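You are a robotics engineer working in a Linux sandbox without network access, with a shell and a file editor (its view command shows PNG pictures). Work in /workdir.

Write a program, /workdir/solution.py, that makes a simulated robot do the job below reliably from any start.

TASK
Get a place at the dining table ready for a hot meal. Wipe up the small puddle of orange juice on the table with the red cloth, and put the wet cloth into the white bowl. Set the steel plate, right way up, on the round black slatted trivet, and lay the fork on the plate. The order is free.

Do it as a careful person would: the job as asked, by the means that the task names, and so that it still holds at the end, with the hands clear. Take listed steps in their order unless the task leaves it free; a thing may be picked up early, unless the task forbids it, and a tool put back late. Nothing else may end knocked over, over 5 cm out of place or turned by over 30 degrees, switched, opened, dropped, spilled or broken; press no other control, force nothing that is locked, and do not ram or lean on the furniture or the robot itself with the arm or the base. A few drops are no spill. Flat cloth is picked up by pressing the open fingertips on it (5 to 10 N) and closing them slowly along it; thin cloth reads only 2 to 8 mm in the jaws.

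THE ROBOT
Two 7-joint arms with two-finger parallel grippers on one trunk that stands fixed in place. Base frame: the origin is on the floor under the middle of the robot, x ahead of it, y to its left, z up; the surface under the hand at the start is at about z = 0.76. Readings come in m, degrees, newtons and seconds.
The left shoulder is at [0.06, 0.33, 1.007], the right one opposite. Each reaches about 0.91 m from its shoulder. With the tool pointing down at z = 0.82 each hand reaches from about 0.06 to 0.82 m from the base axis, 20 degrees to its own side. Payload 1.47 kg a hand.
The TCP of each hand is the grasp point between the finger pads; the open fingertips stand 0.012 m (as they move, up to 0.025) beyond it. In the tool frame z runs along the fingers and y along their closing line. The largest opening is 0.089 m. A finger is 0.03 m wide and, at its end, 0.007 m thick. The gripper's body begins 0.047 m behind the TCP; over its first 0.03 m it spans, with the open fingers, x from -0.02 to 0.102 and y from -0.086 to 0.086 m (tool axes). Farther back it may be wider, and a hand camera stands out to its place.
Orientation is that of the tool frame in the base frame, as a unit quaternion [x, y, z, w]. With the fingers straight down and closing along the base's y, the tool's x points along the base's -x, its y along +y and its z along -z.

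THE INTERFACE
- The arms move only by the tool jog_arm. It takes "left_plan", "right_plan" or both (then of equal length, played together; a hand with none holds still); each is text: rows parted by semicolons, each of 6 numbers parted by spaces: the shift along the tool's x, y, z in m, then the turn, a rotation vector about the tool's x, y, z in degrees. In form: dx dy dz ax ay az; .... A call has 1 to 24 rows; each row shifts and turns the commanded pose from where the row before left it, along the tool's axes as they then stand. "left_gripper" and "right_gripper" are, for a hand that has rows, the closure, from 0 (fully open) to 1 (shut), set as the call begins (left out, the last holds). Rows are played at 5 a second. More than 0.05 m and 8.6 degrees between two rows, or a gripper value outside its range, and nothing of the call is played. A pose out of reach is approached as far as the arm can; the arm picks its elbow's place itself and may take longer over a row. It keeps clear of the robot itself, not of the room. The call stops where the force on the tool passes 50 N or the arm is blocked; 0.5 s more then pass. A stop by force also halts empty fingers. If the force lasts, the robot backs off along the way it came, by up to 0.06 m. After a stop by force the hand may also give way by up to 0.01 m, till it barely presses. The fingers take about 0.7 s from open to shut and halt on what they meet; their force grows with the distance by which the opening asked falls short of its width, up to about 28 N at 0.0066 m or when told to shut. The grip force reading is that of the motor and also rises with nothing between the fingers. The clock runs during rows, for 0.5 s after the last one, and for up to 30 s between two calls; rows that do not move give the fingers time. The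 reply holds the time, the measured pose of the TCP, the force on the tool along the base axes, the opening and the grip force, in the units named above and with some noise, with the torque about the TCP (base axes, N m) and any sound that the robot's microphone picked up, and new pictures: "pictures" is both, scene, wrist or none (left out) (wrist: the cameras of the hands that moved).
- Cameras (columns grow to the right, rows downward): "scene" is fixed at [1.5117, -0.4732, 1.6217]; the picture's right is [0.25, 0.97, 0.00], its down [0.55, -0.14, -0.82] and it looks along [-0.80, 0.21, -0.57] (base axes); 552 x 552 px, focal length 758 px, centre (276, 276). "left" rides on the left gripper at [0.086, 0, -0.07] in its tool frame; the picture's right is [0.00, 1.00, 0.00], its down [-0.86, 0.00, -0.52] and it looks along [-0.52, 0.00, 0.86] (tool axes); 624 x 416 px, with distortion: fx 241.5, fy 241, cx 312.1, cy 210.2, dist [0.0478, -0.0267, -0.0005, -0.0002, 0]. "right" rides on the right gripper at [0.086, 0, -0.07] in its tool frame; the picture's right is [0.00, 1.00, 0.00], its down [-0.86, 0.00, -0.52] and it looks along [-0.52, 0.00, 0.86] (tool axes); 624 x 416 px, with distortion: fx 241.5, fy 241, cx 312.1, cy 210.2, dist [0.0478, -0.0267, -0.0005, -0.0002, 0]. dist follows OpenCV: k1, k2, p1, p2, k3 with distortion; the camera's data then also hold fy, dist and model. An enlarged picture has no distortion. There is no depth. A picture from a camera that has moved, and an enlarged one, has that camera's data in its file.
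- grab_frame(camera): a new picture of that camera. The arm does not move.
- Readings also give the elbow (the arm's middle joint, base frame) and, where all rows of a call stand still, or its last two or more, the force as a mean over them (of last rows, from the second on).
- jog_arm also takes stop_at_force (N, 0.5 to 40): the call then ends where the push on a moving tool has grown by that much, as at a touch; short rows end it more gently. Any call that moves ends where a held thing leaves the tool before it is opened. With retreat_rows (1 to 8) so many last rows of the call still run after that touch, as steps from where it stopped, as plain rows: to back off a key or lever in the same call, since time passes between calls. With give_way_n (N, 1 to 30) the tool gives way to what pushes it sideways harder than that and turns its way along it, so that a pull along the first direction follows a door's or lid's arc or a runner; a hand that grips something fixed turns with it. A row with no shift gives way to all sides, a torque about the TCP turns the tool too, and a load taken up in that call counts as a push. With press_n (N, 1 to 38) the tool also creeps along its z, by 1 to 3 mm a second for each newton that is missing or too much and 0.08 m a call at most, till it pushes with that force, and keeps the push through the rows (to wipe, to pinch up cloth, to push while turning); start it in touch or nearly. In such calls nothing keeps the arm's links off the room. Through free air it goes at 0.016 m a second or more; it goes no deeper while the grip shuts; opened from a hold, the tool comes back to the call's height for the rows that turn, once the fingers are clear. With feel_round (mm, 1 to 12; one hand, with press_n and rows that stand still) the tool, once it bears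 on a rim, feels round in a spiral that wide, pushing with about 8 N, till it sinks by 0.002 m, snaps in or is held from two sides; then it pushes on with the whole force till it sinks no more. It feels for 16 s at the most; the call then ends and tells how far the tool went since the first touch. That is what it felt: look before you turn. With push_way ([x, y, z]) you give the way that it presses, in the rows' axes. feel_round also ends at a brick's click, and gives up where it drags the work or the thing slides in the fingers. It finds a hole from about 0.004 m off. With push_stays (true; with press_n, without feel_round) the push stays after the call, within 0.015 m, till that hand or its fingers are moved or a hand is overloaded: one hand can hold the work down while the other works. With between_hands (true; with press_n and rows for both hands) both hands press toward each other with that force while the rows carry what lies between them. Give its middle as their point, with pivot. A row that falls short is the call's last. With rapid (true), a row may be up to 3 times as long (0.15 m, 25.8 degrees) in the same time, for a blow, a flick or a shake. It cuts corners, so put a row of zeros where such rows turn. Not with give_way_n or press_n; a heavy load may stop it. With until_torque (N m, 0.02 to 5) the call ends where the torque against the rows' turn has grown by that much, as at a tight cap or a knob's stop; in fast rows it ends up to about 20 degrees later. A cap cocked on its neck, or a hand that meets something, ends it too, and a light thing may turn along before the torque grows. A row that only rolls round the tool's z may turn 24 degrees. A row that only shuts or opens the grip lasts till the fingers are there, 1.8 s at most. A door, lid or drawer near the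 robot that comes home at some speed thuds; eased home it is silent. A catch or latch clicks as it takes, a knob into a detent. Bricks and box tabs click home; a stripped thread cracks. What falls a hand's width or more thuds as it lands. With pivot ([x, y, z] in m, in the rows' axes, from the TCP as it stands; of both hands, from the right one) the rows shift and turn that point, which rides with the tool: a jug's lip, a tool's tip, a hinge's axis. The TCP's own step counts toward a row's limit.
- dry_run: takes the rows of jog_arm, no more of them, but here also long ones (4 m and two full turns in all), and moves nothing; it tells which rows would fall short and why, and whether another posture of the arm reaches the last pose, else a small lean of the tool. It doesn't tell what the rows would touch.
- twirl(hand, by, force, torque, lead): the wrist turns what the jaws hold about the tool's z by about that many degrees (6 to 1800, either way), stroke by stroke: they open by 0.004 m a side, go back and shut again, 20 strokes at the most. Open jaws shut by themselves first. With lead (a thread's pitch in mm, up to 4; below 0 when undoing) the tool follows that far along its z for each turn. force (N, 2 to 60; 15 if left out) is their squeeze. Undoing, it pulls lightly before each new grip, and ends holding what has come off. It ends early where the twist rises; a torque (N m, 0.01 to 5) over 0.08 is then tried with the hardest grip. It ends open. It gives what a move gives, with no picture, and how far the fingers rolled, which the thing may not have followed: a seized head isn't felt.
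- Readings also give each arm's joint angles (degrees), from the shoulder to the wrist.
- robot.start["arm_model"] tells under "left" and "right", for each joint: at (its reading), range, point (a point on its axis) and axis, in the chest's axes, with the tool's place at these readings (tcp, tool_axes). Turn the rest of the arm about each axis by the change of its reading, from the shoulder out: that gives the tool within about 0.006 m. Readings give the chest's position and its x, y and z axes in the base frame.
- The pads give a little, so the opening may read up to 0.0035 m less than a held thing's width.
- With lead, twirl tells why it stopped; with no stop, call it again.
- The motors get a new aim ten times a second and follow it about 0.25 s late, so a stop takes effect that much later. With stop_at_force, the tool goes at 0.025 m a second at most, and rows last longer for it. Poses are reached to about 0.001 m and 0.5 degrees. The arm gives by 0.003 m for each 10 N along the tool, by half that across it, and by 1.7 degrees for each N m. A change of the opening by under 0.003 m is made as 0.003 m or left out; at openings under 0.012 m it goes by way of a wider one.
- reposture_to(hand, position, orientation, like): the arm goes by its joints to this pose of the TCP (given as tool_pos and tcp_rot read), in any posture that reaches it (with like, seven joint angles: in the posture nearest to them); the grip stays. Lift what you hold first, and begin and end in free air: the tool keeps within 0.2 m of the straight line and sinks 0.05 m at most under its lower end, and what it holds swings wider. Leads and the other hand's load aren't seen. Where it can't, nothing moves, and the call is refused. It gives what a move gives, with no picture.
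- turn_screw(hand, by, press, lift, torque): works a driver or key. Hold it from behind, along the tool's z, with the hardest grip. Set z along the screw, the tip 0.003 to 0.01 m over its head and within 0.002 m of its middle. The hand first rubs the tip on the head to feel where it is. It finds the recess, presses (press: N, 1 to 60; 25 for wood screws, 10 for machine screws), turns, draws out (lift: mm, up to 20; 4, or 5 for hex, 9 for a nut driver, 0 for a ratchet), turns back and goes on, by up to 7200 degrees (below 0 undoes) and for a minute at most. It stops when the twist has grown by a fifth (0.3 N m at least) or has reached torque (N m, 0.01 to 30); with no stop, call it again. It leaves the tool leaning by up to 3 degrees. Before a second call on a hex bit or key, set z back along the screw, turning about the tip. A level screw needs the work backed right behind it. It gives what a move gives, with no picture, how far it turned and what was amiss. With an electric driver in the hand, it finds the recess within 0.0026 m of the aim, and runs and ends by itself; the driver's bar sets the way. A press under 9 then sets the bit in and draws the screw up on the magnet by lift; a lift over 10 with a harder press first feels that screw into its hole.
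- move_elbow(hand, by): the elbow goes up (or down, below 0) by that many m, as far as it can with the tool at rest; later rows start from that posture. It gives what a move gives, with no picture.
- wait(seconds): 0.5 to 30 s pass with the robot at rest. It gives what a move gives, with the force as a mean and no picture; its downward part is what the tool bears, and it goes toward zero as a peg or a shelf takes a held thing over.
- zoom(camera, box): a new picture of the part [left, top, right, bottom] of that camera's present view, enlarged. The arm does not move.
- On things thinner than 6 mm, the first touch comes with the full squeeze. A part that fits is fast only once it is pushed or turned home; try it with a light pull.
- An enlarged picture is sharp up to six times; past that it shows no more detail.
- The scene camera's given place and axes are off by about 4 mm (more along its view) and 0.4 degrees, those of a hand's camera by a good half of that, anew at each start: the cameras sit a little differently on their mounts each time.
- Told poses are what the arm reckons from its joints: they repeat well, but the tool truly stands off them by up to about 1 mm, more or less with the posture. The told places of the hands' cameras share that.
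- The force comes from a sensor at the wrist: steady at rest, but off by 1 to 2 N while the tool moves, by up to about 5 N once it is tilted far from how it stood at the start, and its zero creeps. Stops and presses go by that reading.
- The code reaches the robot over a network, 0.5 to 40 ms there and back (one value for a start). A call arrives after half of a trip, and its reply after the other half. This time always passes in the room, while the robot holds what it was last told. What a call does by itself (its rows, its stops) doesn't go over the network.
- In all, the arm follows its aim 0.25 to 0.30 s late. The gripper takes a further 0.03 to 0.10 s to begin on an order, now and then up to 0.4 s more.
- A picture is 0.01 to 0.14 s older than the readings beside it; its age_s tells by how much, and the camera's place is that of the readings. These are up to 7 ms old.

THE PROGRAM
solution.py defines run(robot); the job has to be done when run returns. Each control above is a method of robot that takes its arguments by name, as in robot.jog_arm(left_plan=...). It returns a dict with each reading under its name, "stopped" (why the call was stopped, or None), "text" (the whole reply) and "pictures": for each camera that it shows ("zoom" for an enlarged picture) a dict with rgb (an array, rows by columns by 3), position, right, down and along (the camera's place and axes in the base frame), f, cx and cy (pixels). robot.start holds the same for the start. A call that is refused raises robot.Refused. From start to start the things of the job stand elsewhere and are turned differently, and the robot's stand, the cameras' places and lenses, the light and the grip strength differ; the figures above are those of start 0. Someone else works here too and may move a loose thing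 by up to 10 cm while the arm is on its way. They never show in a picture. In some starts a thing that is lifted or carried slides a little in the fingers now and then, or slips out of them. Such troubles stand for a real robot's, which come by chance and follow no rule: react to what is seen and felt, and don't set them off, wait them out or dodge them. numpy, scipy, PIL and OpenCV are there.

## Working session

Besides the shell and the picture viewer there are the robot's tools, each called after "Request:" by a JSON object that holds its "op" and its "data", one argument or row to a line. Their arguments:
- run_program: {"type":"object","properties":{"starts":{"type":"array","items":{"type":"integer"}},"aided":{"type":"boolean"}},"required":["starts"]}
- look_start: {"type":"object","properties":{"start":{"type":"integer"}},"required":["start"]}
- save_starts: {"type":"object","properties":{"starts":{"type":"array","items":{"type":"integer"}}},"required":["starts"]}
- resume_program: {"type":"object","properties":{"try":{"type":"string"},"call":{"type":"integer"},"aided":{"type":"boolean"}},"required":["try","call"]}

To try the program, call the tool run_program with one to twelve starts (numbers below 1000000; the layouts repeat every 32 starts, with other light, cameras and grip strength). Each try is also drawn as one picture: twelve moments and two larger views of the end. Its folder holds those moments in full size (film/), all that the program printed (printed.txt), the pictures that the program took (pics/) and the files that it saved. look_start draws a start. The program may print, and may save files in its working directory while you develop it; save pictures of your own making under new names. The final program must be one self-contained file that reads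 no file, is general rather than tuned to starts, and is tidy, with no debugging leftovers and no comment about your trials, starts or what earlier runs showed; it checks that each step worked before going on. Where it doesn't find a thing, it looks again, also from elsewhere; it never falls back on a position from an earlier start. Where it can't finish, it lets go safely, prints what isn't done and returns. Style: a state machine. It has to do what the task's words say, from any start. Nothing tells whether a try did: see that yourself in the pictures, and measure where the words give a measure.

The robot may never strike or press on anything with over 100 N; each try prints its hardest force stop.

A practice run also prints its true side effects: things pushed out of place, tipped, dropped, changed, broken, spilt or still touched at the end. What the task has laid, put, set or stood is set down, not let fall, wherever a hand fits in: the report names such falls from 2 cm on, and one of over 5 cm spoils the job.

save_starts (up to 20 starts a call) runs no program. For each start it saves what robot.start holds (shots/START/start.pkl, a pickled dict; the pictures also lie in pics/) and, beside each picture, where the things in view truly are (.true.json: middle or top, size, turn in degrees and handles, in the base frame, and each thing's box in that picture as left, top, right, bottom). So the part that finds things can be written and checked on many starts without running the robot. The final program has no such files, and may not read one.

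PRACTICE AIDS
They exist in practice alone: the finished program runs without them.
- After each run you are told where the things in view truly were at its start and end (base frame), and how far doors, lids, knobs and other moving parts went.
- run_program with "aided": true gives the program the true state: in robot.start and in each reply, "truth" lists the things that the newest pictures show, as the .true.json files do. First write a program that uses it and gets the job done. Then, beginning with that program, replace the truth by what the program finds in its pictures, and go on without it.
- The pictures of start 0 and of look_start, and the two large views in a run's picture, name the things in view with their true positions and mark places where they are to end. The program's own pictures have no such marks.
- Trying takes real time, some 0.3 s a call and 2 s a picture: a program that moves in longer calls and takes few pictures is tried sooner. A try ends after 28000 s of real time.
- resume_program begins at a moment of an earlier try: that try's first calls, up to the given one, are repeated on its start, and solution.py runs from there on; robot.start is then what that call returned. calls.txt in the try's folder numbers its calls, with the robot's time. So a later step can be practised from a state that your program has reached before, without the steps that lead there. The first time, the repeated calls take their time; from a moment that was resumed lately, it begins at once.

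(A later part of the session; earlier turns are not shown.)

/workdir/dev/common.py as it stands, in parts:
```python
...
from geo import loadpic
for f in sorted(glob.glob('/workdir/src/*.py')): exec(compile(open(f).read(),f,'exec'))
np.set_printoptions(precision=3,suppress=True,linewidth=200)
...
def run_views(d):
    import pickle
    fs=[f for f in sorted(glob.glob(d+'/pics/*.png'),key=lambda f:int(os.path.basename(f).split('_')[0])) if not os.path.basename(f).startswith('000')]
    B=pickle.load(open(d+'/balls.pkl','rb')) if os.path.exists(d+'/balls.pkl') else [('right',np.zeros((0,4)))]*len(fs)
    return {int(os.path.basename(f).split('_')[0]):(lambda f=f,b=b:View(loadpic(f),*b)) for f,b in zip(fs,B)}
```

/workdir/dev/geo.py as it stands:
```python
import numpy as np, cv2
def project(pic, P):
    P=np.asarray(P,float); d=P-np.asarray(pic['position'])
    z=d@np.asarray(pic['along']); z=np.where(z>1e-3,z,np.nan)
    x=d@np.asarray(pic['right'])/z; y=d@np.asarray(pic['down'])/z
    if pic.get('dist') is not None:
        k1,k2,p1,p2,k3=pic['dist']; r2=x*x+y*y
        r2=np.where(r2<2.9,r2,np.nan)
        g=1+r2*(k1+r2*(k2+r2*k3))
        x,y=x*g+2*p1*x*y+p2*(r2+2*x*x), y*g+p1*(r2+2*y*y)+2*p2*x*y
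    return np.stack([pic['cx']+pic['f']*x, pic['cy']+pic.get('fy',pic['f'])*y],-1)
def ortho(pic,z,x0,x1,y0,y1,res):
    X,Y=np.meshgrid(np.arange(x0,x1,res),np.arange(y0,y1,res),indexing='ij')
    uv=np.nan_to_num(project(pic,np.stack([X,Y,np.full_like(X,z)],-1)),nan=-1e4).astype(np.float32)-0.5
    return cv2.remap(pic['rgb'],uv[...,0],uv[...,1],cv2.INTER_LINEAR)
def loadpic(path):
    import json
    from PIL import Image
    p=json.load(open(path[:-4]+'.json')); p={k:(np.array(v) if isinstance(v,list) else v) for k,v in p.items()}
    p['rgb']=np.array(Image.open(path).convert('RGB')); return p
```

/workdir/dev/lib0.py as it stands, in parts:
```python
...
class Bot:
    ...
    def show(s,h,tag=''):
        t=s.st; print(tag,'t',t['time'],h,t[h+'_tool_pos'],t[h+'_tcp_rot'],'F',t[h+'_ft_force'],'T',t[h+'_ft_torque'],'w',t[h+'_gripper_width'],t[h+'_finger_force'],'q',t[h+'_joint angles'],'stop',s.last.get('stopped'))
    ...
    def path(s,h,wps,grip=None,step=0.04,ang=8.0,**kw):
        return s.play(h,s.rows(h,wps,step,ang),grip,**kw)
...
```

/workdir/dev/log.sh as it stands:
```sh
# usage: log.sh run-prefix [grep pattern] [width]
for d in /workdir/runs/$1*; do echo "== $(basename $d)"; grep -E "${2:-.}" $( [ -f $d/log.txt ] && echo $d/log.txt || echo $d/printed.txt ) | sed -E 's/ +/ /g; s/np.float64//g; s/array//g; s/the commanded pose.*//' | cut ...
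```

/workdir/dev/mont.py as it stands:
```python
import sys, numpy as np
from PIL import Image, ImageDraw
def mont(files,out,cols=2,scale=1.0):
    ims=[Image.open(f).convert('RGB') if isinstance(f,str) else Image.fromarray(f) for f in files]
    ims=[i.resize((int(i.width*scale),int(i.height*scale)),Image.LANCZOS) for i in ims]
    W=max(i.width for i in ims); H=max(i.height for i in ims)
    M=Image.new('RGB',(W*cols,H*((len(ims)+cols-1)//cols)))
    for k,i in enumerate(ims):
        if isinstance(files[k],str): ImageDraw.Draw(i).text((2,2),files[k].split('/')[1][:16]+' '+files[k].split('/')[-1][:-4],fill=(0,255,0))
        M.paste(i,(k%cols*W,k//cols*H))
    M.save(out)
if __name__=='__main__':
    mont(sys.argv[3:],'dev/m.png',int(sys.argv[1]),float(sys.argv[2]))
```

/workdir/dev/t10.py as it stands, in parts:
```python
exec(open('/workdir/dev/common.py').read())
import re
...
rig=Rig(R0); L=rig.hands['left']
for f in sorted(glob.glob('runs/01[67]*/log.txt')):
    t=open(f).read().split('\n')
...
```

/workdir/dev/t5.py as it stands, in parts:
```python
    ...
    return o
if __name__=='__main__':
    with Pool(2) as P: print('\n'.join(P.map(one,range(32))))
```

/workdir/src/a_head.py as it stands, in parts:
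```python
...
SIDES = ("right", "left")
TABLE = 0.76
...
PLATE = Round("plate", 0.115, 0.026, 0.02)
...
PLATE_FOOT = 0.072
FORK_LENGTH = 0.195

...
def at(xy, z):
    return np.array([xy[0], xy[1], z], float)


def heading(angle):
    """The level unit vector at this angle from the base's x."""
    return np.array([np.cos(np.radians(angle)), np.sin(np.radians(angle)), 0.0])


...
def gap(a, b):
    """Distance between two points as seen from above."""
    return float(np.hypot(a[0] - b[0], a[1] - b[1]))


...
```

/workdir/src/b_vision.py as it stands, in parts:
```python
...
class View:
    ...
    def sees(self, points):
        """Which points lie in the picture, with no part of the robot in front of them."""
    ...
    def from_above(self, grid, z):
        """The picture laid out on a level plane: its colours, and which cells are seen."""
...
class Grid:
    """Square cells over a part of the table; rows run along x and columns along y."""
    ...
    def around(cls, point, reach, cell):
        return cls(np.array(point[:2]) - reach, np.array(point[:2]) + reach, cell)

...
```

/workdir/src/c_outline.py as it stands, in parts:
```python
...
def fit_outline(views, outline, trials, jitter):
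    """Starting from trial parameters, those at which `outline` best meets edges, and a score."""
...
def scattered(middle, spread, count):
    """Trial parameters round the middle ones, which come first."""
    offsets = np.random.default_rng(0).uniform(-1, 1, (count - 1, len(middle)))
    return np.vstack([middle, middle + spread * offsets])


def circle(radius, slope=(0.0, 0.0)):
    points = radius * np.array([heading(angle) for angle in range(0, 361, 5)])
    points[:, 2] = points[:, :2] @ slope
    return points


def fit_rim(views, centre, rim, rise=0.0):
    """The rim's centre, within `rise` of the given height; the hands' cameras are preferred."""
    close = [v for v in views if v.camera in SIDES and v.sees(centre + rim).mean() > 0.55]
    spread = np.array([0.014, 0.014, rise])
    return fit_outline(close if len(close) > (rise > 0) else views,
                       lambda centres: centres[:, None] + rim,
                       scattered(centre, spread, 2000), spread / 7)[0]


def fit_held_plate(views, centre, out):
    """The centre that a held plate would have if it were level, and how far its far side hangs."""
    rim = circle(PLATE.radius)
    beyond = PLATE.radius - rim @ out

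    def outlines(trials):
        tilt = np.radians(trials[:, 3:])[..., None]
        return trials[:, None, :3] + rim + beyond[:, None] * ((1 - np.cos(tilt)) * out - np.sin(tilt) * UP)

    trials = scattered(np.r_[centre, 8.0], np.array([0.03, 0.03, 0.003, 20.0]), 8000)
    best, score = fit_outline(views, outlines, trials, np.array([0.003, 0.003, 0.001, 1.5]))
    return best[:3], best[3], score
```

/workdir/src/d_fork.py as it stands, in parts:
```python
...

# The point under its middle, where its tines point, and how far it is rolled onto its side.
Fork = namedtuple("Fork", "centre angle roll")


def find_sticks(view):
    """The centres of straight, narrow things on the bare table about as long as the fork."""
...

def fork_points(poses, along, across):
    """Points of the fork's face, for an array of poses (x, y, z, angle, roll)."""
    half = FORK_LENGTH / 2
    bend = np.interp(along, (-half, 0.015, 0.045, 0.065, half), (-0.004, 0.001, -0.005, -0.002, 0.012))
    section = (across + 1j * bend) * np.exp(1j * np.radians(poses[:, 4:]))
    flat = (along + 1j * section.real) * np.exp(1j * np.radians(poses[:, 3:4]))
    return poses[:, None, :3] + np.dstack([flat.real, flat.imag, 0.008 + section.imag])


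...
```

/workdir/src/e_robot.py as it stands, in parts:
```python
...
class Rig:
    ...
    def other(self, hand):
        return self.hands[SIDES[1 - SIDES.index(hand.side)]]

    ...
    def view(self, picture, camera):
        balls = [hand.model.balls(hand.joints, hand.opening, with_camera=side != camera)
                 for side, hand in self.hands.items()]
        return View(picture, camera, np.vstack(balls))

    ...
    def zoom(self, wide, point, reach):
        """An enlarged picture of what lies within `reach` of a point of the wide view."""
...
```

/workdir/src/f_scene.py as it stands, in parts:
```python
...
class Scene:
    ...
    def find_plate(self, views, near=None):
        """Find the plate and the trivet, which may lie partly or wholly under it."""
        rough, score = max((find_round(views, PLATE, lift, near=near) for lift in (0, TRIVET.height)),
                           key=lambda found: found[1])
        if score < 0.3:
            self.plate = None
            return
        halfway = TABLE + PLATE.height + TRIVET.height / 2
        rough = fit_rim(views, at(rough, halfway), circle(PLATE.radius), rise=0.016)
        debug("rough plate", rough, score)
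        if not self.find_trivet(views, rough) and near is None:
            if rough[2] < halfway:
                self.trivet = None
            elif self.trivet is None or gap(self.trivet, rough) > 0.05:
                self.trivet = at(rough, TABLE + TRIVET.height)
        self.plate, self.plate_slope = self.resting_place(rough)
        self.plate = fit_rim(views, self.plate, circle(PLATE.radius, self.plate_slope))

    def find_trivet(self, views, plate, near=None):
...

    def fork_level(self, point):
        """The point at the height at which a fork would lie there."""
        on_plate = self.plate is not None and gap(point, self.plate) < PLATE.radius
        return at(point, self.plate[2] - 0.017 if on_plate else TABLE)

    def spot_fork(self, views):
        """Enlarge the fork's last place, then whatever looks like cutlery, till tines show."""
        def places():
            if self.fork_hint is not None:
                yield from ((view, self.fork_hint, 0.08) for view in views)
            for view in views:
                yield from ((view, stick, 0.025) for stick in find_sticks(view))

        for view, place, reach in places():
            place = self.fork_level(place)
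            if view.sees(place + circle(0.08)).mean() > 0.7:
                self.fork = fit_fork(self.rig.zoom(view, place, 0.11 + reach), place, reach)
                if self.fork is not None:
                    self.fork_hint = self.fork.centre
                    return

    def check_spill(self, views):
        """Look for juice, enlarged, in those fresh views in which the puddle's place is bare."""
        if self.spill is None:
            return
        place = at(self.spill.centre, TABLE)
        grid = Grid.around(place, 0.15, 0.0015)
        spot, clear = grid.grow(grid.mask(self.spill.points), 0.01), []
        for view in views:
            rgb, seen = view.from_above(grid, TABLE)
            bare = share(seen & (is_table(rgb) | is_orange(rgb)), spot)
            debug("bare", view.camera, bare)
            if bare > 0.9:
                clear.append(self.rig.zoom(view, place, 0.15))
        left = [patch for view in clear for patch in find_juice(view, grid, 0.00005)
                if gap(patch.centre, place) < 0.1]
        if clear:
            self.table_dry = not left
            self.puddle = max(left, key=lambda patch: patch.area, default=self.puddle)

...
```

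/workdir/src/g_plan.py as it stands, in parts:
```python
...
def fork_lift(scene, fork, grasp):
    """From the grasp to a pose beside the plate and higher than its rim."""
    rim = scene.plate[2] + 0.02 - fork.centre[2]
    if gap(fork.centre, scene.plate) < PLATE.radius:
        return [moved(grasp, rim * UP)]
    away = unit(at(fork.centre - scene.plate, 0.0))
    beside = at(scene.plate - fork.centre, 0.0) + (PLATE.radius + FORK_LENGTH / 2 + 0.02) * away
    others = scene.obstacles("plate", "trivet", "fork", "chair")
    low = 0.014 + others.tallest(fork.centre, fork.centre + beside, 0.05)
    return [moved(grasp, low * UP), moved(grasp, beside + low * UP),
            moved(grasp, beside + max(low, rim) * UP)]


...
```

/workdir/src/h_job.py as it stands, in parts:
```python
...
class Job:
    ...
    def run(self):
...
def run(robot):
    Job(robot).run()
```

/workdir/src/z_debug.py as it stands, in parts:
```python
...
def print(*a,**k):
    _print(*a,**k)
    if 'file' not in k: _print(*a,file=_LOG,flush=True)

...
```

```bash
cd /workdir && python dev/mont.py 3 0.7 runs/017_start201/pics/11[789]_*.png runs/017_start202/pics/$(ls runs/017_start202/pics | grep "scene.png" | tail -2 | head -1) runs/017_start202/pics/08[456]_zoom.png; sh dev/log.sh 01[67] " down \[.*0\.802\]" 100 | grep -v == | sed -E 's/.*\] \[([^]]*)\] w([0-9.]+) F\[([^]]*)\].*/\1 \2 \3/' | awk '{printf "%s %s %s | ",$3,$4,$7}'
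```

```text
0.806 0.0087 4.7 | 0.807 0.0073 2.8 | 0.806 0.0092 5.7 | 0.808 0.0071 2. | 0.805 0.0075 3.7 | 0.809 0.0063 1.8 | 0.809 0.0072 1.9 | 0.809 0.0065 -1.5 | 0.806 0.0081 2.8 | 0.807 0.0076 2.2 | 0.808 0.0059 2.5 | 0.806 0.0083 7.5 | 0.808 0.0070 2.8 | 0.808 0.0082 9.2 | 0.809 0.0060 2.5 | 0.805 0.0088 4.6 | 0.806 0.0089 7.5 | 0.806 0.0079 5.5 | 0.809 0.0066 1.8 | 0.805 0.0077 3.8 | 
```

View /workdir/dev/m.png

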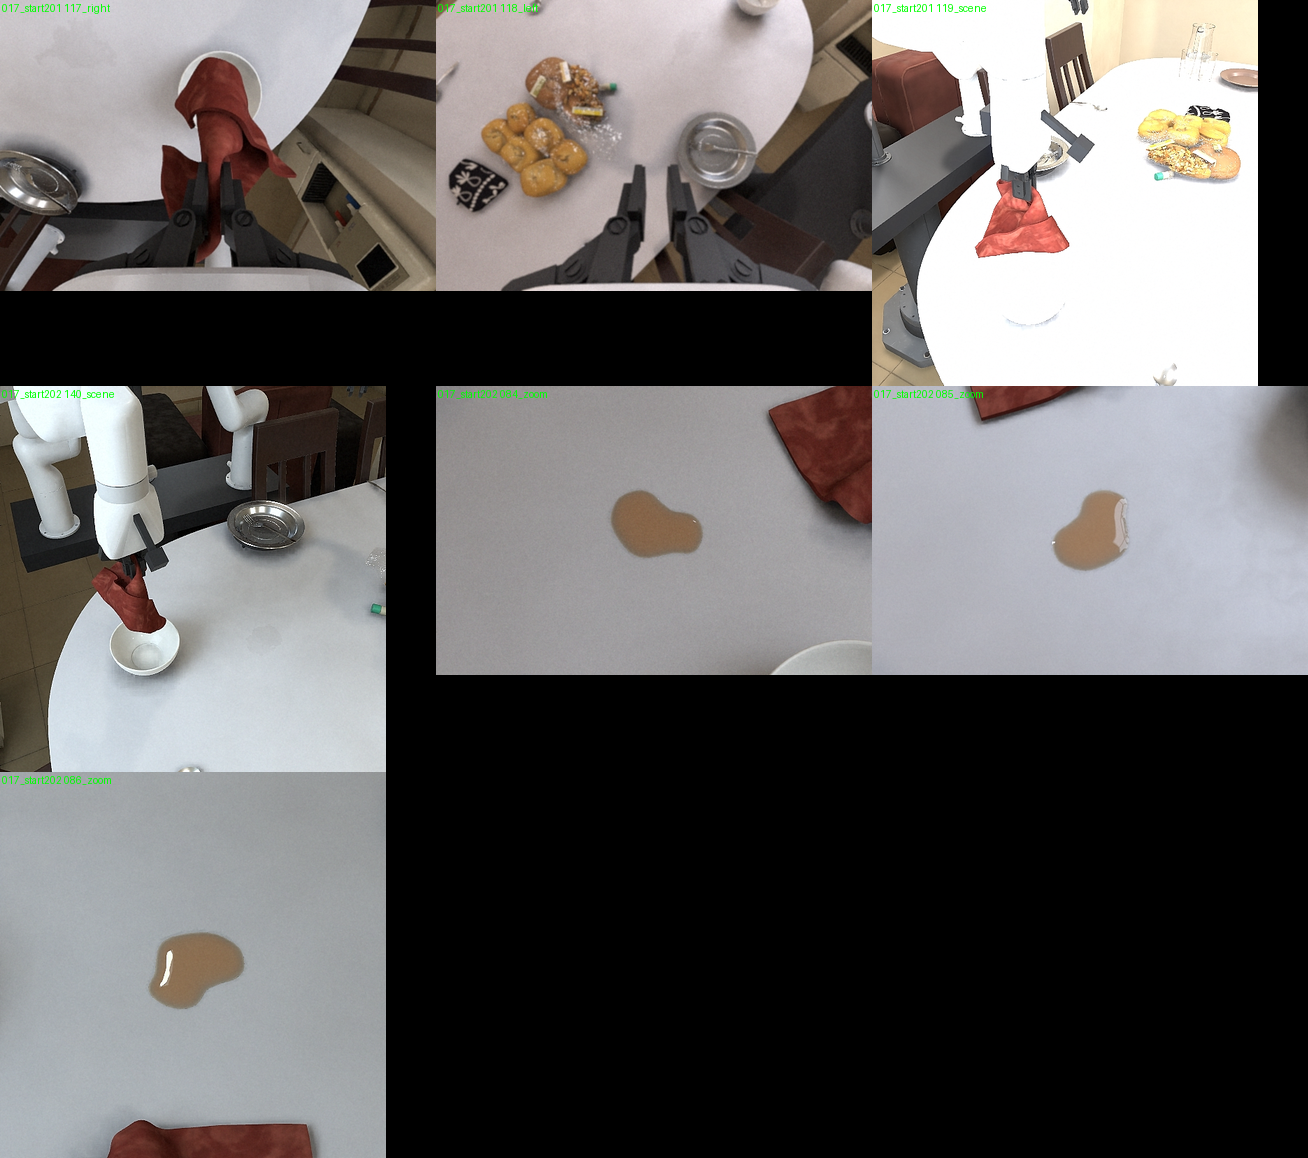

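```bash
cd /workdir && cp -r src dev/src_v2 && python - <<'E'
s=open('src/d_fork.py').read()
a=s.index('def fork_points')
head=s[:a].replace('''# The point under its middle, where its tines point, and how far it is rolled onto its side.
Fork = namedtuple("Fork", "centre angle roll")
''','''# The point under its middle, where its tines point, and how far they point upward.
Fork = namedtuple("Fork", "centre angle pitch")
''')
new='''def fork_bend(along):
    """How far the fork's face stands above the level that it lies on."""
    return np.interp(along, (-FORK_HALF, 0.015, 0.045, 0.065, FORK_HALF),
                     (0.004, 0.009, 0.003, 0.006, 0.020))


def fork_rest(poses, plate):
    """The height and slope at which forks (x, y, angle) come to rest on the table and plate."""
    along = np.linspace(-FORK_HALF, FORK_HALF, 20)
    flat = np.full(len(poses), TABLE), np.zeros(len(poses))
    if plate is None:
        return flat
    middles = (poses[:, :2] - plate[:2]) @ (1, 1j)
    radii = np.abs(middles[:, None] + along * np.exp(1j * np.radians(poses[:, 2:])))
    dish = plate[2] - np.interp(radii, (PLATE_FOOT, 0.097), (0.023, 0.0))
    props = np.where(radii < PLATE.radius, dish, TABLE) - fork_bend(along) + 0.004
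    slopes = (props[:, 10:, None] - props[:, None, :10]) / (along[10:, None] - along[:10])
    heights = (props[:, None, :10] - slopes * along[:10]).reshape(len(poses), -1)
    bearing_pair = np.arange(len(poses)), heights.argmax(axis=1)
    propped = heights[bearing_pair], slopes.reshape(len(poses), -1)[bearing_pair]
    return np.where(radii.min(axis=1) < PLATE.radius - 0.015, propped, flat)


def fork_outlines(poses, plate, roll):
    """The outlines of resting forks (x, y, angle) that are rolled this far onto their side."""
    along = np.r_[np.linspace(FORK_HALF, 0.004 - FORK_HALF, 24), -FORK_HALF]
    width = np.interp(along, (-FORK_HALF, -0.092, -0.04, 0.012, 0.020, 0.040),
                      (0.002, 0.0055, 0.0045, 0.0025, 0.004, 0.011))
    along, across = np.r_[along, along[::-1]], np.r_[width, -width[::-1]]
    section = (across + 1j * (fork_bend(along) - 0.008)) * np.exp(1j * np.radians(roll))
    height, slope = fork_rest(poses, plate)
    side = (along + 1j * (0.008 + section.imag)) * np.exp(1j * np.arctan(slope))[:, None]
    top = (side.real + 1j * section.real) * np.exp(1j * np.radians(poses[:, 2:]))
    return np.column_stack([poses[:, :2], height])[:, None] + np.dstack([top.real, top.imag, side.imag])


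def find_tines(view, near, reach):
    """The clearest rows of evenly spaced tines near a point: (clarity, place, direction)."""
    grid = Grid.around(near, reach, 0.0005)
    rgb, seen = view.from_above(grid, near[2])
    level, middle, found = np.log(rgb.mean(axis=-1) + 0.1), (grid.shape[0] / 2,) * 2, []
    for angle in range(0, 180, 6):
        back = cv2.getRotationMatrix2D(middle, angle - 90, 1.0)
        flags = cv2.INTER_LINEAR | cv2.WARP_INVERSE_MAP
        image, usable = (cv2.warpAffine(m, back, grid.shape, flags=flags)
                         for m in (level, seen.astype(np.float32)))
        image = (cv2.GaussianBlur(image, (0, 0), 1.5, sigmaY=1.2)
                 - cv2.GaussianBlur(image, (0, 0), 1.5, sigmaY=5))
        image *= usable / np.sqrt(cv2.blur(image ** 2, (1, 14)) + 0.03 ** 2)
        clarity = np.zeros_like(image)
        for pitch in (13, 14, 15):
            before, after = np.roll(image, pitch, axis=0), np.roll(image, -pitch, axis=0)
            alike = np.minimum(cv2.blur(image * before, (1, 2 * pitch)),
                               cv2.blur(after * before, (1, 2 * pitch)))
            clarity = np.maximum(clarity, cv2.blur(alike, (40, 1)))
        _, best, _, pixel = cv2.minMaxLoc(clarity)
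        found.append((best, at(grid.place((back @ (*pixel, 1))[::-1]), near[2]), angle))
    peaks = []
    for peak in sorted(found, key=lambda peak: -peak[0]):
        if peak[0] > 0.3 and all(gap(peak[1], other[1]) > 0.03 for other in peaks):
            peaks.append(peak)
    return peaks[:3]


def fit_fork(view, seeds, spread, plate, roll=0):
    """The fork that fits best within `spread` of the seeds (x, y, angle), and its score."""
    trials = np.vstack([scattered(seed, np.array(spread), 3000) for seed in seeds])
    pose, score = fit_outline([view], lambda poses: fork_outlines(poses, plate, roll),
                              trials, np.array([0.002, 0.002, 1.0]))
    (height,), (slope,) = fork_rest(pose[None], plate)
    return Fork(at(pose, height), pose[2], np.degrees(np.arctan(slope))), score


def find_fork(view, near, reach, plate):
    """The fork within `reach` of a point in an enlarged view, told by its tines; or None."""
    by_plate = plate is not None and gap(near, plate) < PLATE.radius + FORK_HALF + reach
    levels = TABLE + np.array((0.01, 0.035, 0.06) if by_plate else (0.01,))
    for clarity, place, angle in find_tines(view, at(near, levels.mean()), reach + FORK_HALF):
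        ray = place - view.position
        seeds = [(*(place + ray * (z - place[2]) / ray[2] - 0.072 * heading(way))[:2], way)
                 for z in levels for way in (angle, angle + 180)]
        fork, score = fit_fork(view, seeds, (0.02, 0.02, 10), plate)
        debug("fit", view.camera, fork.centre, fork.angle, fork.pitch, score, clarity)
        if score > 0.4 and clarity > 0.45:
            return fork
    return None
'''
open('src/d_fork.py','w').write(head.replace('FORK_LENGTH / 2','FORK_HALF')+new)
for f in ('src/a_head.py','src/g_plan.py'):
    s=open(f).read().replace('FORK_LENGTH = 0.195','FORK_HALF = 0.0975').replace('FORK_LENGTH / 2','FORK_HALF'); open(f,'w').write(s)
E
cat > dev/t12.py <<'E'
# fork finder on all zooms of runs; labels from the logs
exec(open('/workdir/dev/common.py').read().replace("for f in sorted(glob.glob('/workdir/src/*.py')):","for f in sorted(glob.glob('/workdir/src/[a-g]*.py')):"))
import re
from multiprocessing import Pool
cv2.setNumThreads(1)
def one(run):
    global debug
    out=[]; t=open(run+'/log.txt').read()
    forks=[np.array(eval(m)) for m in re.findall(r'fork \(array\((\[.*?\])\)',t)]
    plate=np.array([float(x) for x in re.findall(r'\. plate \[(.*?)\] trivet',t)[-1].split()])
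    V=run_views(run); zs=[int(os.path.basename(f).split('_')[0]) for f in glob.glob(run+'/pics/*_zoom.png')]
    for n in sorted(zs):
        v=V[n](); h,w=v.rgb.shape[:2]; c=v.data
        ray=v.axes.T@[(w/2-c['cx'])/c['f'],(h/2-c['cy'])/c['f'],1]; near=v.position+ray*(0.77-v.position[2])/ray[2]
        rec=[]
        debug=lambda *a:rec.append(a)
        t0=time.time(); find_fork(v,near,0.08,plate if n>40 else None)
        for a in rec: out.append((run[5:],n,v.camera,min(gap(a[2],f) for f in forks),a[5],a[6],a[2],a[3],a[4],time.time()-t0))
        if not rec: out.append((run[5:],n,v.camera,min(gap(near,f) for f in forks),0,0,near,0,0,time.time()-t0))
    return out
if __name__=='__main__':
    import pickle
    with Pool(os.cpu_count()) as P: R=sum(P.map(one,sorted(sum([glob.glob('runs/'+a+'*') for a in sys.argv[1:]],[]))),[])
    pickle.dump(R,open('dev/t12.pkl','wb'))
    T=[r for r in R if r[3]<0.02 and r[4]>0]; F=[r for r in R if r[3]>=0.02 and r[4]>0]; M=[r for r in R if r[4]==0 and r[3]<0.06]
    print(len(R),len(T),len(F),'time',np.mean([r[-1] for r in R]))
    print('weakest true'); [print(*r[:3],np.round(r[3:6],3),r[6]) for r in sorted(T,key=lambda r:r[4]+r[5])[:10]]
    print('strongest false'); [print(*r[:3],np.round(r[3:6],3),r[6],round(r[7]),round(r[8])) for r in sorted(F,key=lambda r:-r[4]-r[5])[:22]]
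    print('missed',[r[:3] for r in M])
E
nproc; time python dev/t12.py 016 017
```

```text
2
429 181 21 time 0.7558688117073966
weakest true
016_start198 86 right [0.014 0.301 0.57 ] [0.388 0.119 0.789]
016_start197 109 right [0.003 0.454 0.479] [0.526 0.087 0.79 ]
017_start205 54 left [0.008 0.358 0.577] [0.586 0.111 0.76 ]
016_start197 158 right [0.003 0.47  0.473] [0.526 0.087 0.79 ]
016_start198 136 right [0.012 0.45  0.514] [0.39  0.119 0.788]
017_start211 157 left [0.012 0.417 0.552] [0.701 0.104 0.76 ]
017_start202 87 right [0.004 0.503 0.466] [0.402 0.225 0.789]
017_start206 100 right [0.016 0.418 0.562] [0.374 0.198 0.79 ]
017_start206 157 right [0.014 0.45  0.55 ] [0.369 0.187 0.794]
017_start209 50 left [0.002 0.566 0.462] [0.815 0.166 0.76 ]
strongest false
017_start208 89 scene [0.021 0.66  0.913] [0.531 0.065 0.793] 140 -6
017_start211 215 left [0.035 0.59  0.873] [0.506 0.151 0.792] 169 18
017_start211 194 left [0.034 0.599 0.826] [0.509 0.151 0.791] 170 18
017_start207 87 right [0.023 0.696 0.664] [0.365 0.199 0.789] 271 -10
017_start201 53 left [0.14  0.479 0.878] [0.888 0.042 0.76 ] 151 0
017_start207 136 right [0.023 0.694 0.659] [0.365 0.199 0.789] 270 -10
017_start211 187 right [0.032 0.667 0.685] [0.501 0.159 0.792] 175 18
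016_start197 52 right [0.135 0.553 0.766] [ 0.419 -0.242  0.76 ] 36 0
016_start194 86 right [0.023 0.617 0.678] [0.361 0.2   0.789] 279 -10
017_start211 209 right [0.032 0.652 0.62 ] [0.503 0.157 0.792] 175 18
017_start211 230 right [0.031 0.642 0.629] [0.504 0.157 0.792] 175 18
016_start194 135 right [0.023 0.594 0.625] [0.361 0.2   0.789] 279 -10
016_start199 47 left [0.139 0.191 0.934] [0.711 0.124 0.76 ] 157 0
016_start198 46 right [0.12  0.438 0.687] [0.499 0.014 0.76 ] 17 0
016_start195 48 scene [0.11  0.27  0.797] [0.681 0.041 0.76 ] 93 0
016_start194 47 scene [0.112 0.279 0.745] [0.708 0.045 0.76 ] 66 0
017_start200 48 scene [0.105 0.262 0.762] [0.674 0.037 0.76 ] 93 0
017_start211 283 right [0.039 0.384 0.586] [0.477 0.167 0.799] 151 -3
017_start201 48 scene [0.132 0.428 0.526] [0.883 0.05  0.76 ] 171 0
017_start202 95 left [0.342 0.394 0.312] [0.703 0.469 0.76 ] 25 0
017_start208 53 right [0.078 0.326 0.314] [ 0.597 -0.018  0.799] 195 5
missed [('017_start210', 84, 'left'), ('017_start210', 115, 'left'), ('017_start210', 133, 'left'), ('017_start211', 182, 'right'), ('017_start211', 183, 'left'), ('017_start211', 184, 'scene')]
real	2m54.347s
user	5m23.091s
sys	0m8.083s
```

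```bash
cd /workdir && python - <<'E'
def sub(f,a,b,n=1):
    s=open(f).read(); assert s.count(a)>=1,(f,a); open(f,'w').write(s.replace(a,b,n))
def cut(f,a,b,new):
    s=open(f).read(); i=s.index(a); j=s.index(b,i) if b else len(s); open(f,'w').write(s[:i]+new+s[j:])
cut('src/d_fork.py','def fit_fork',None,'''def fit_fork(view, places, angle, plate, spread=(0.02, 0.02, 10), roll=0):
    """The fork that fits best within `spread` of these places and this angle, and its score."""
    trials = np.vstack([scattered(np.r_[p[:2], angle], np.array(spread), 3000) for p in places])
    pose, score = fit_outline([view], lambda poses: fork_outlines(poses, plate, roll),
                              trials, np.array([0.002, 0.002, 1.0]))
    (height,), (slope,) = fork_rest(pose[None], plate)
    seen = view.sees(fork_outlines(pose[None], plate, roll)).mean()
    return (Fork(at(pose, height), pose[2], np.degrees(np.arctan(slope))),
            score * min(1.0, seen / 0.7))


def find_fork(view, near, reach, plate):
    """The fork within `reach` of a point in an enlarged view, told by its tines; or None."""
    by_plate = plate is not None and gap(near, plate) < PLATE.radius + FORK_HALF + reach
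    levels = TABLE + np.array((0.01, 0.035, 0.06) if by_plate else (0.01,))
    for place, angle in find_tines(view, at(near, levels.mean()), reach + FORK_HALF):
        ray = place - view.position
        tines = place + np.outer(levels - place[2], ray / ray[2])
        fork, score = max((fit_fork(view, tines - 0.072 * heading(way), way, plate)
                           for way in (angle, angle + 180)), key=lambda fit: fit[1])
        debug("fit", view.camera, fork.centre, fork.angle, fork.pitch, score, 1)
        if score > 0.38:
            return fork
    return None


def find_fork_on_side(view, near, plate):
    """A fork on its side near a point, or None; its tines then hide each other."""
    fork, score = max((fit_fork(view, [near] * 8, 0.0, plate, (0.06, 0.06, 180), roll)
                       for roll in (95, -95)), key=lambda fit: fit[1])
    debug("on side", view.camera, fork.centre, fork.angle, fork.pitch, score)
    return fork if score > 0.45 else None
''')
sub('src/d_fork.py','''    """The clearest rows of evenly spaced tines near a point: (clarity, place, direction)."""''','''    """The places near a point where evenly spaced tines show best, each with their direction."""''')
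sub('src/d_fork.py','''    for peak in sorted(found, key=lambda peak: -peak[0]):
        if peak[0] > 0.3 and all(gap(peak[1], other[1]) > 0.03 for other in peaks):
            peaks.append(peak)
''','''    for clarity, place, angle in sorted(found, key=lambda peak: -peak[0]):
        if clarity > 0.4 and all(gap(place, other) > 0.03 for other, _ in peaks):
            peaks.append((place, angle))
''')
# outline: no free height any more
cut('src/c_outline.py','def fit_rim','def fit_held_plate','''def fit_rim(views, centre, rim):
    """The centre of a rim near the given one; the hands' cameras are preferred."""
    close = [v for v in views if v.camera in SIDES and v.sees(centre + rim).mean() > 0.55]
    spread = np.array([0.018, 0.018, 0.0])
    return fit_outline(close or views, lambda centres: centres[:, None] + rim,
                       scattered(centre, spread, 2000), spread / 9)[0]


''')
cut('src/f_scene.py','        halfway = TABLE','        self.plate, self.plate_slope = ','''        debug("rough plate", rough, score)
        trivet_seen = self.find_trivet(views, rough)
        if not trivet_seen and near is None and self.trivet is not None:
            self.trivet = self.trivet if gap(self.trivet, rough) < 0.05 else None
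''')
cut('src/f_scene.py','    def fork_level','    def check_spill','''    def spot_fork(self, views):
        """Enlarge the fork's last place, then whatever looks like cutlery, till tines show."""
        def places():
            if self.fork_hint is not None:
                yield from ((view, self.fork_hint, 0.1) for view in views)
            for view in views:
                yield from ((view, stick, 0.025) for stick in find_sticks(view))

        self.fork = None
        for view, place, reach in places():
            if view.sees(place + circle(0.08)).mean() > 0.7:
                close = self.rig.zoom(view, place, 0.11 + reach)
                self.fork = find_fork(close, place, reach, self.plate)
                if self.fork is not None:
                    self.fork_hint, self.fork_roll = self.fork.centre, 0
                    return

''')
E
grep -n "fork" src/f_scene.py | head -40
```

```text
37:        self.plate = self.trivet = self.bowl = self.fork = self.cloth = self.puddle = None
39:        self.fork_hint = self.spill = None
46:                and gap(self.plate, self.trivet) < (0.035 if self.fork_on_plate else 0.02))
49:    def fork_on_plate(self):
50:        return (self.plate is not None and self.fork is not None
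51:                and gap(self.fork.centre, self.plate) < 0.05)
63:        self.fork = None
65:        for spot in ([] if self.fork_hint is None else [self.fork_hint]) + list(SEARCH_SPOTS):
82:        if self.fork is None:
83:            self.spot_fork(fresh)
84:        things = self.plate, self.trivet, self.bowl, self.fork, self.cloth, self.spill
127:    def spot_fork(self, views):
128:        """Enlarge the fork's last place, then whatever looks like cutlery, till tines show."""
130:            if self.fork_hint is not None:
131:                yield from ((view, self.fork_hint, 0.1) for view in views)
135:        self.fork = None
139:                self.fork = find_fork(close, place, reach, self.plate)
140:                if self.fork is not None:
141:                    self.fork_hint, self.fork_roll = self.fork.centre, 0
179:        if self.fork is not None:
180:            line = np.linspace(-0.09, 0.09, 40)[:, None] * heading(self.fork.angle)
181:            shapes["fork"] = grid.grow(grid.mask(self.fork.centre + line), 0.01), 0.022
```

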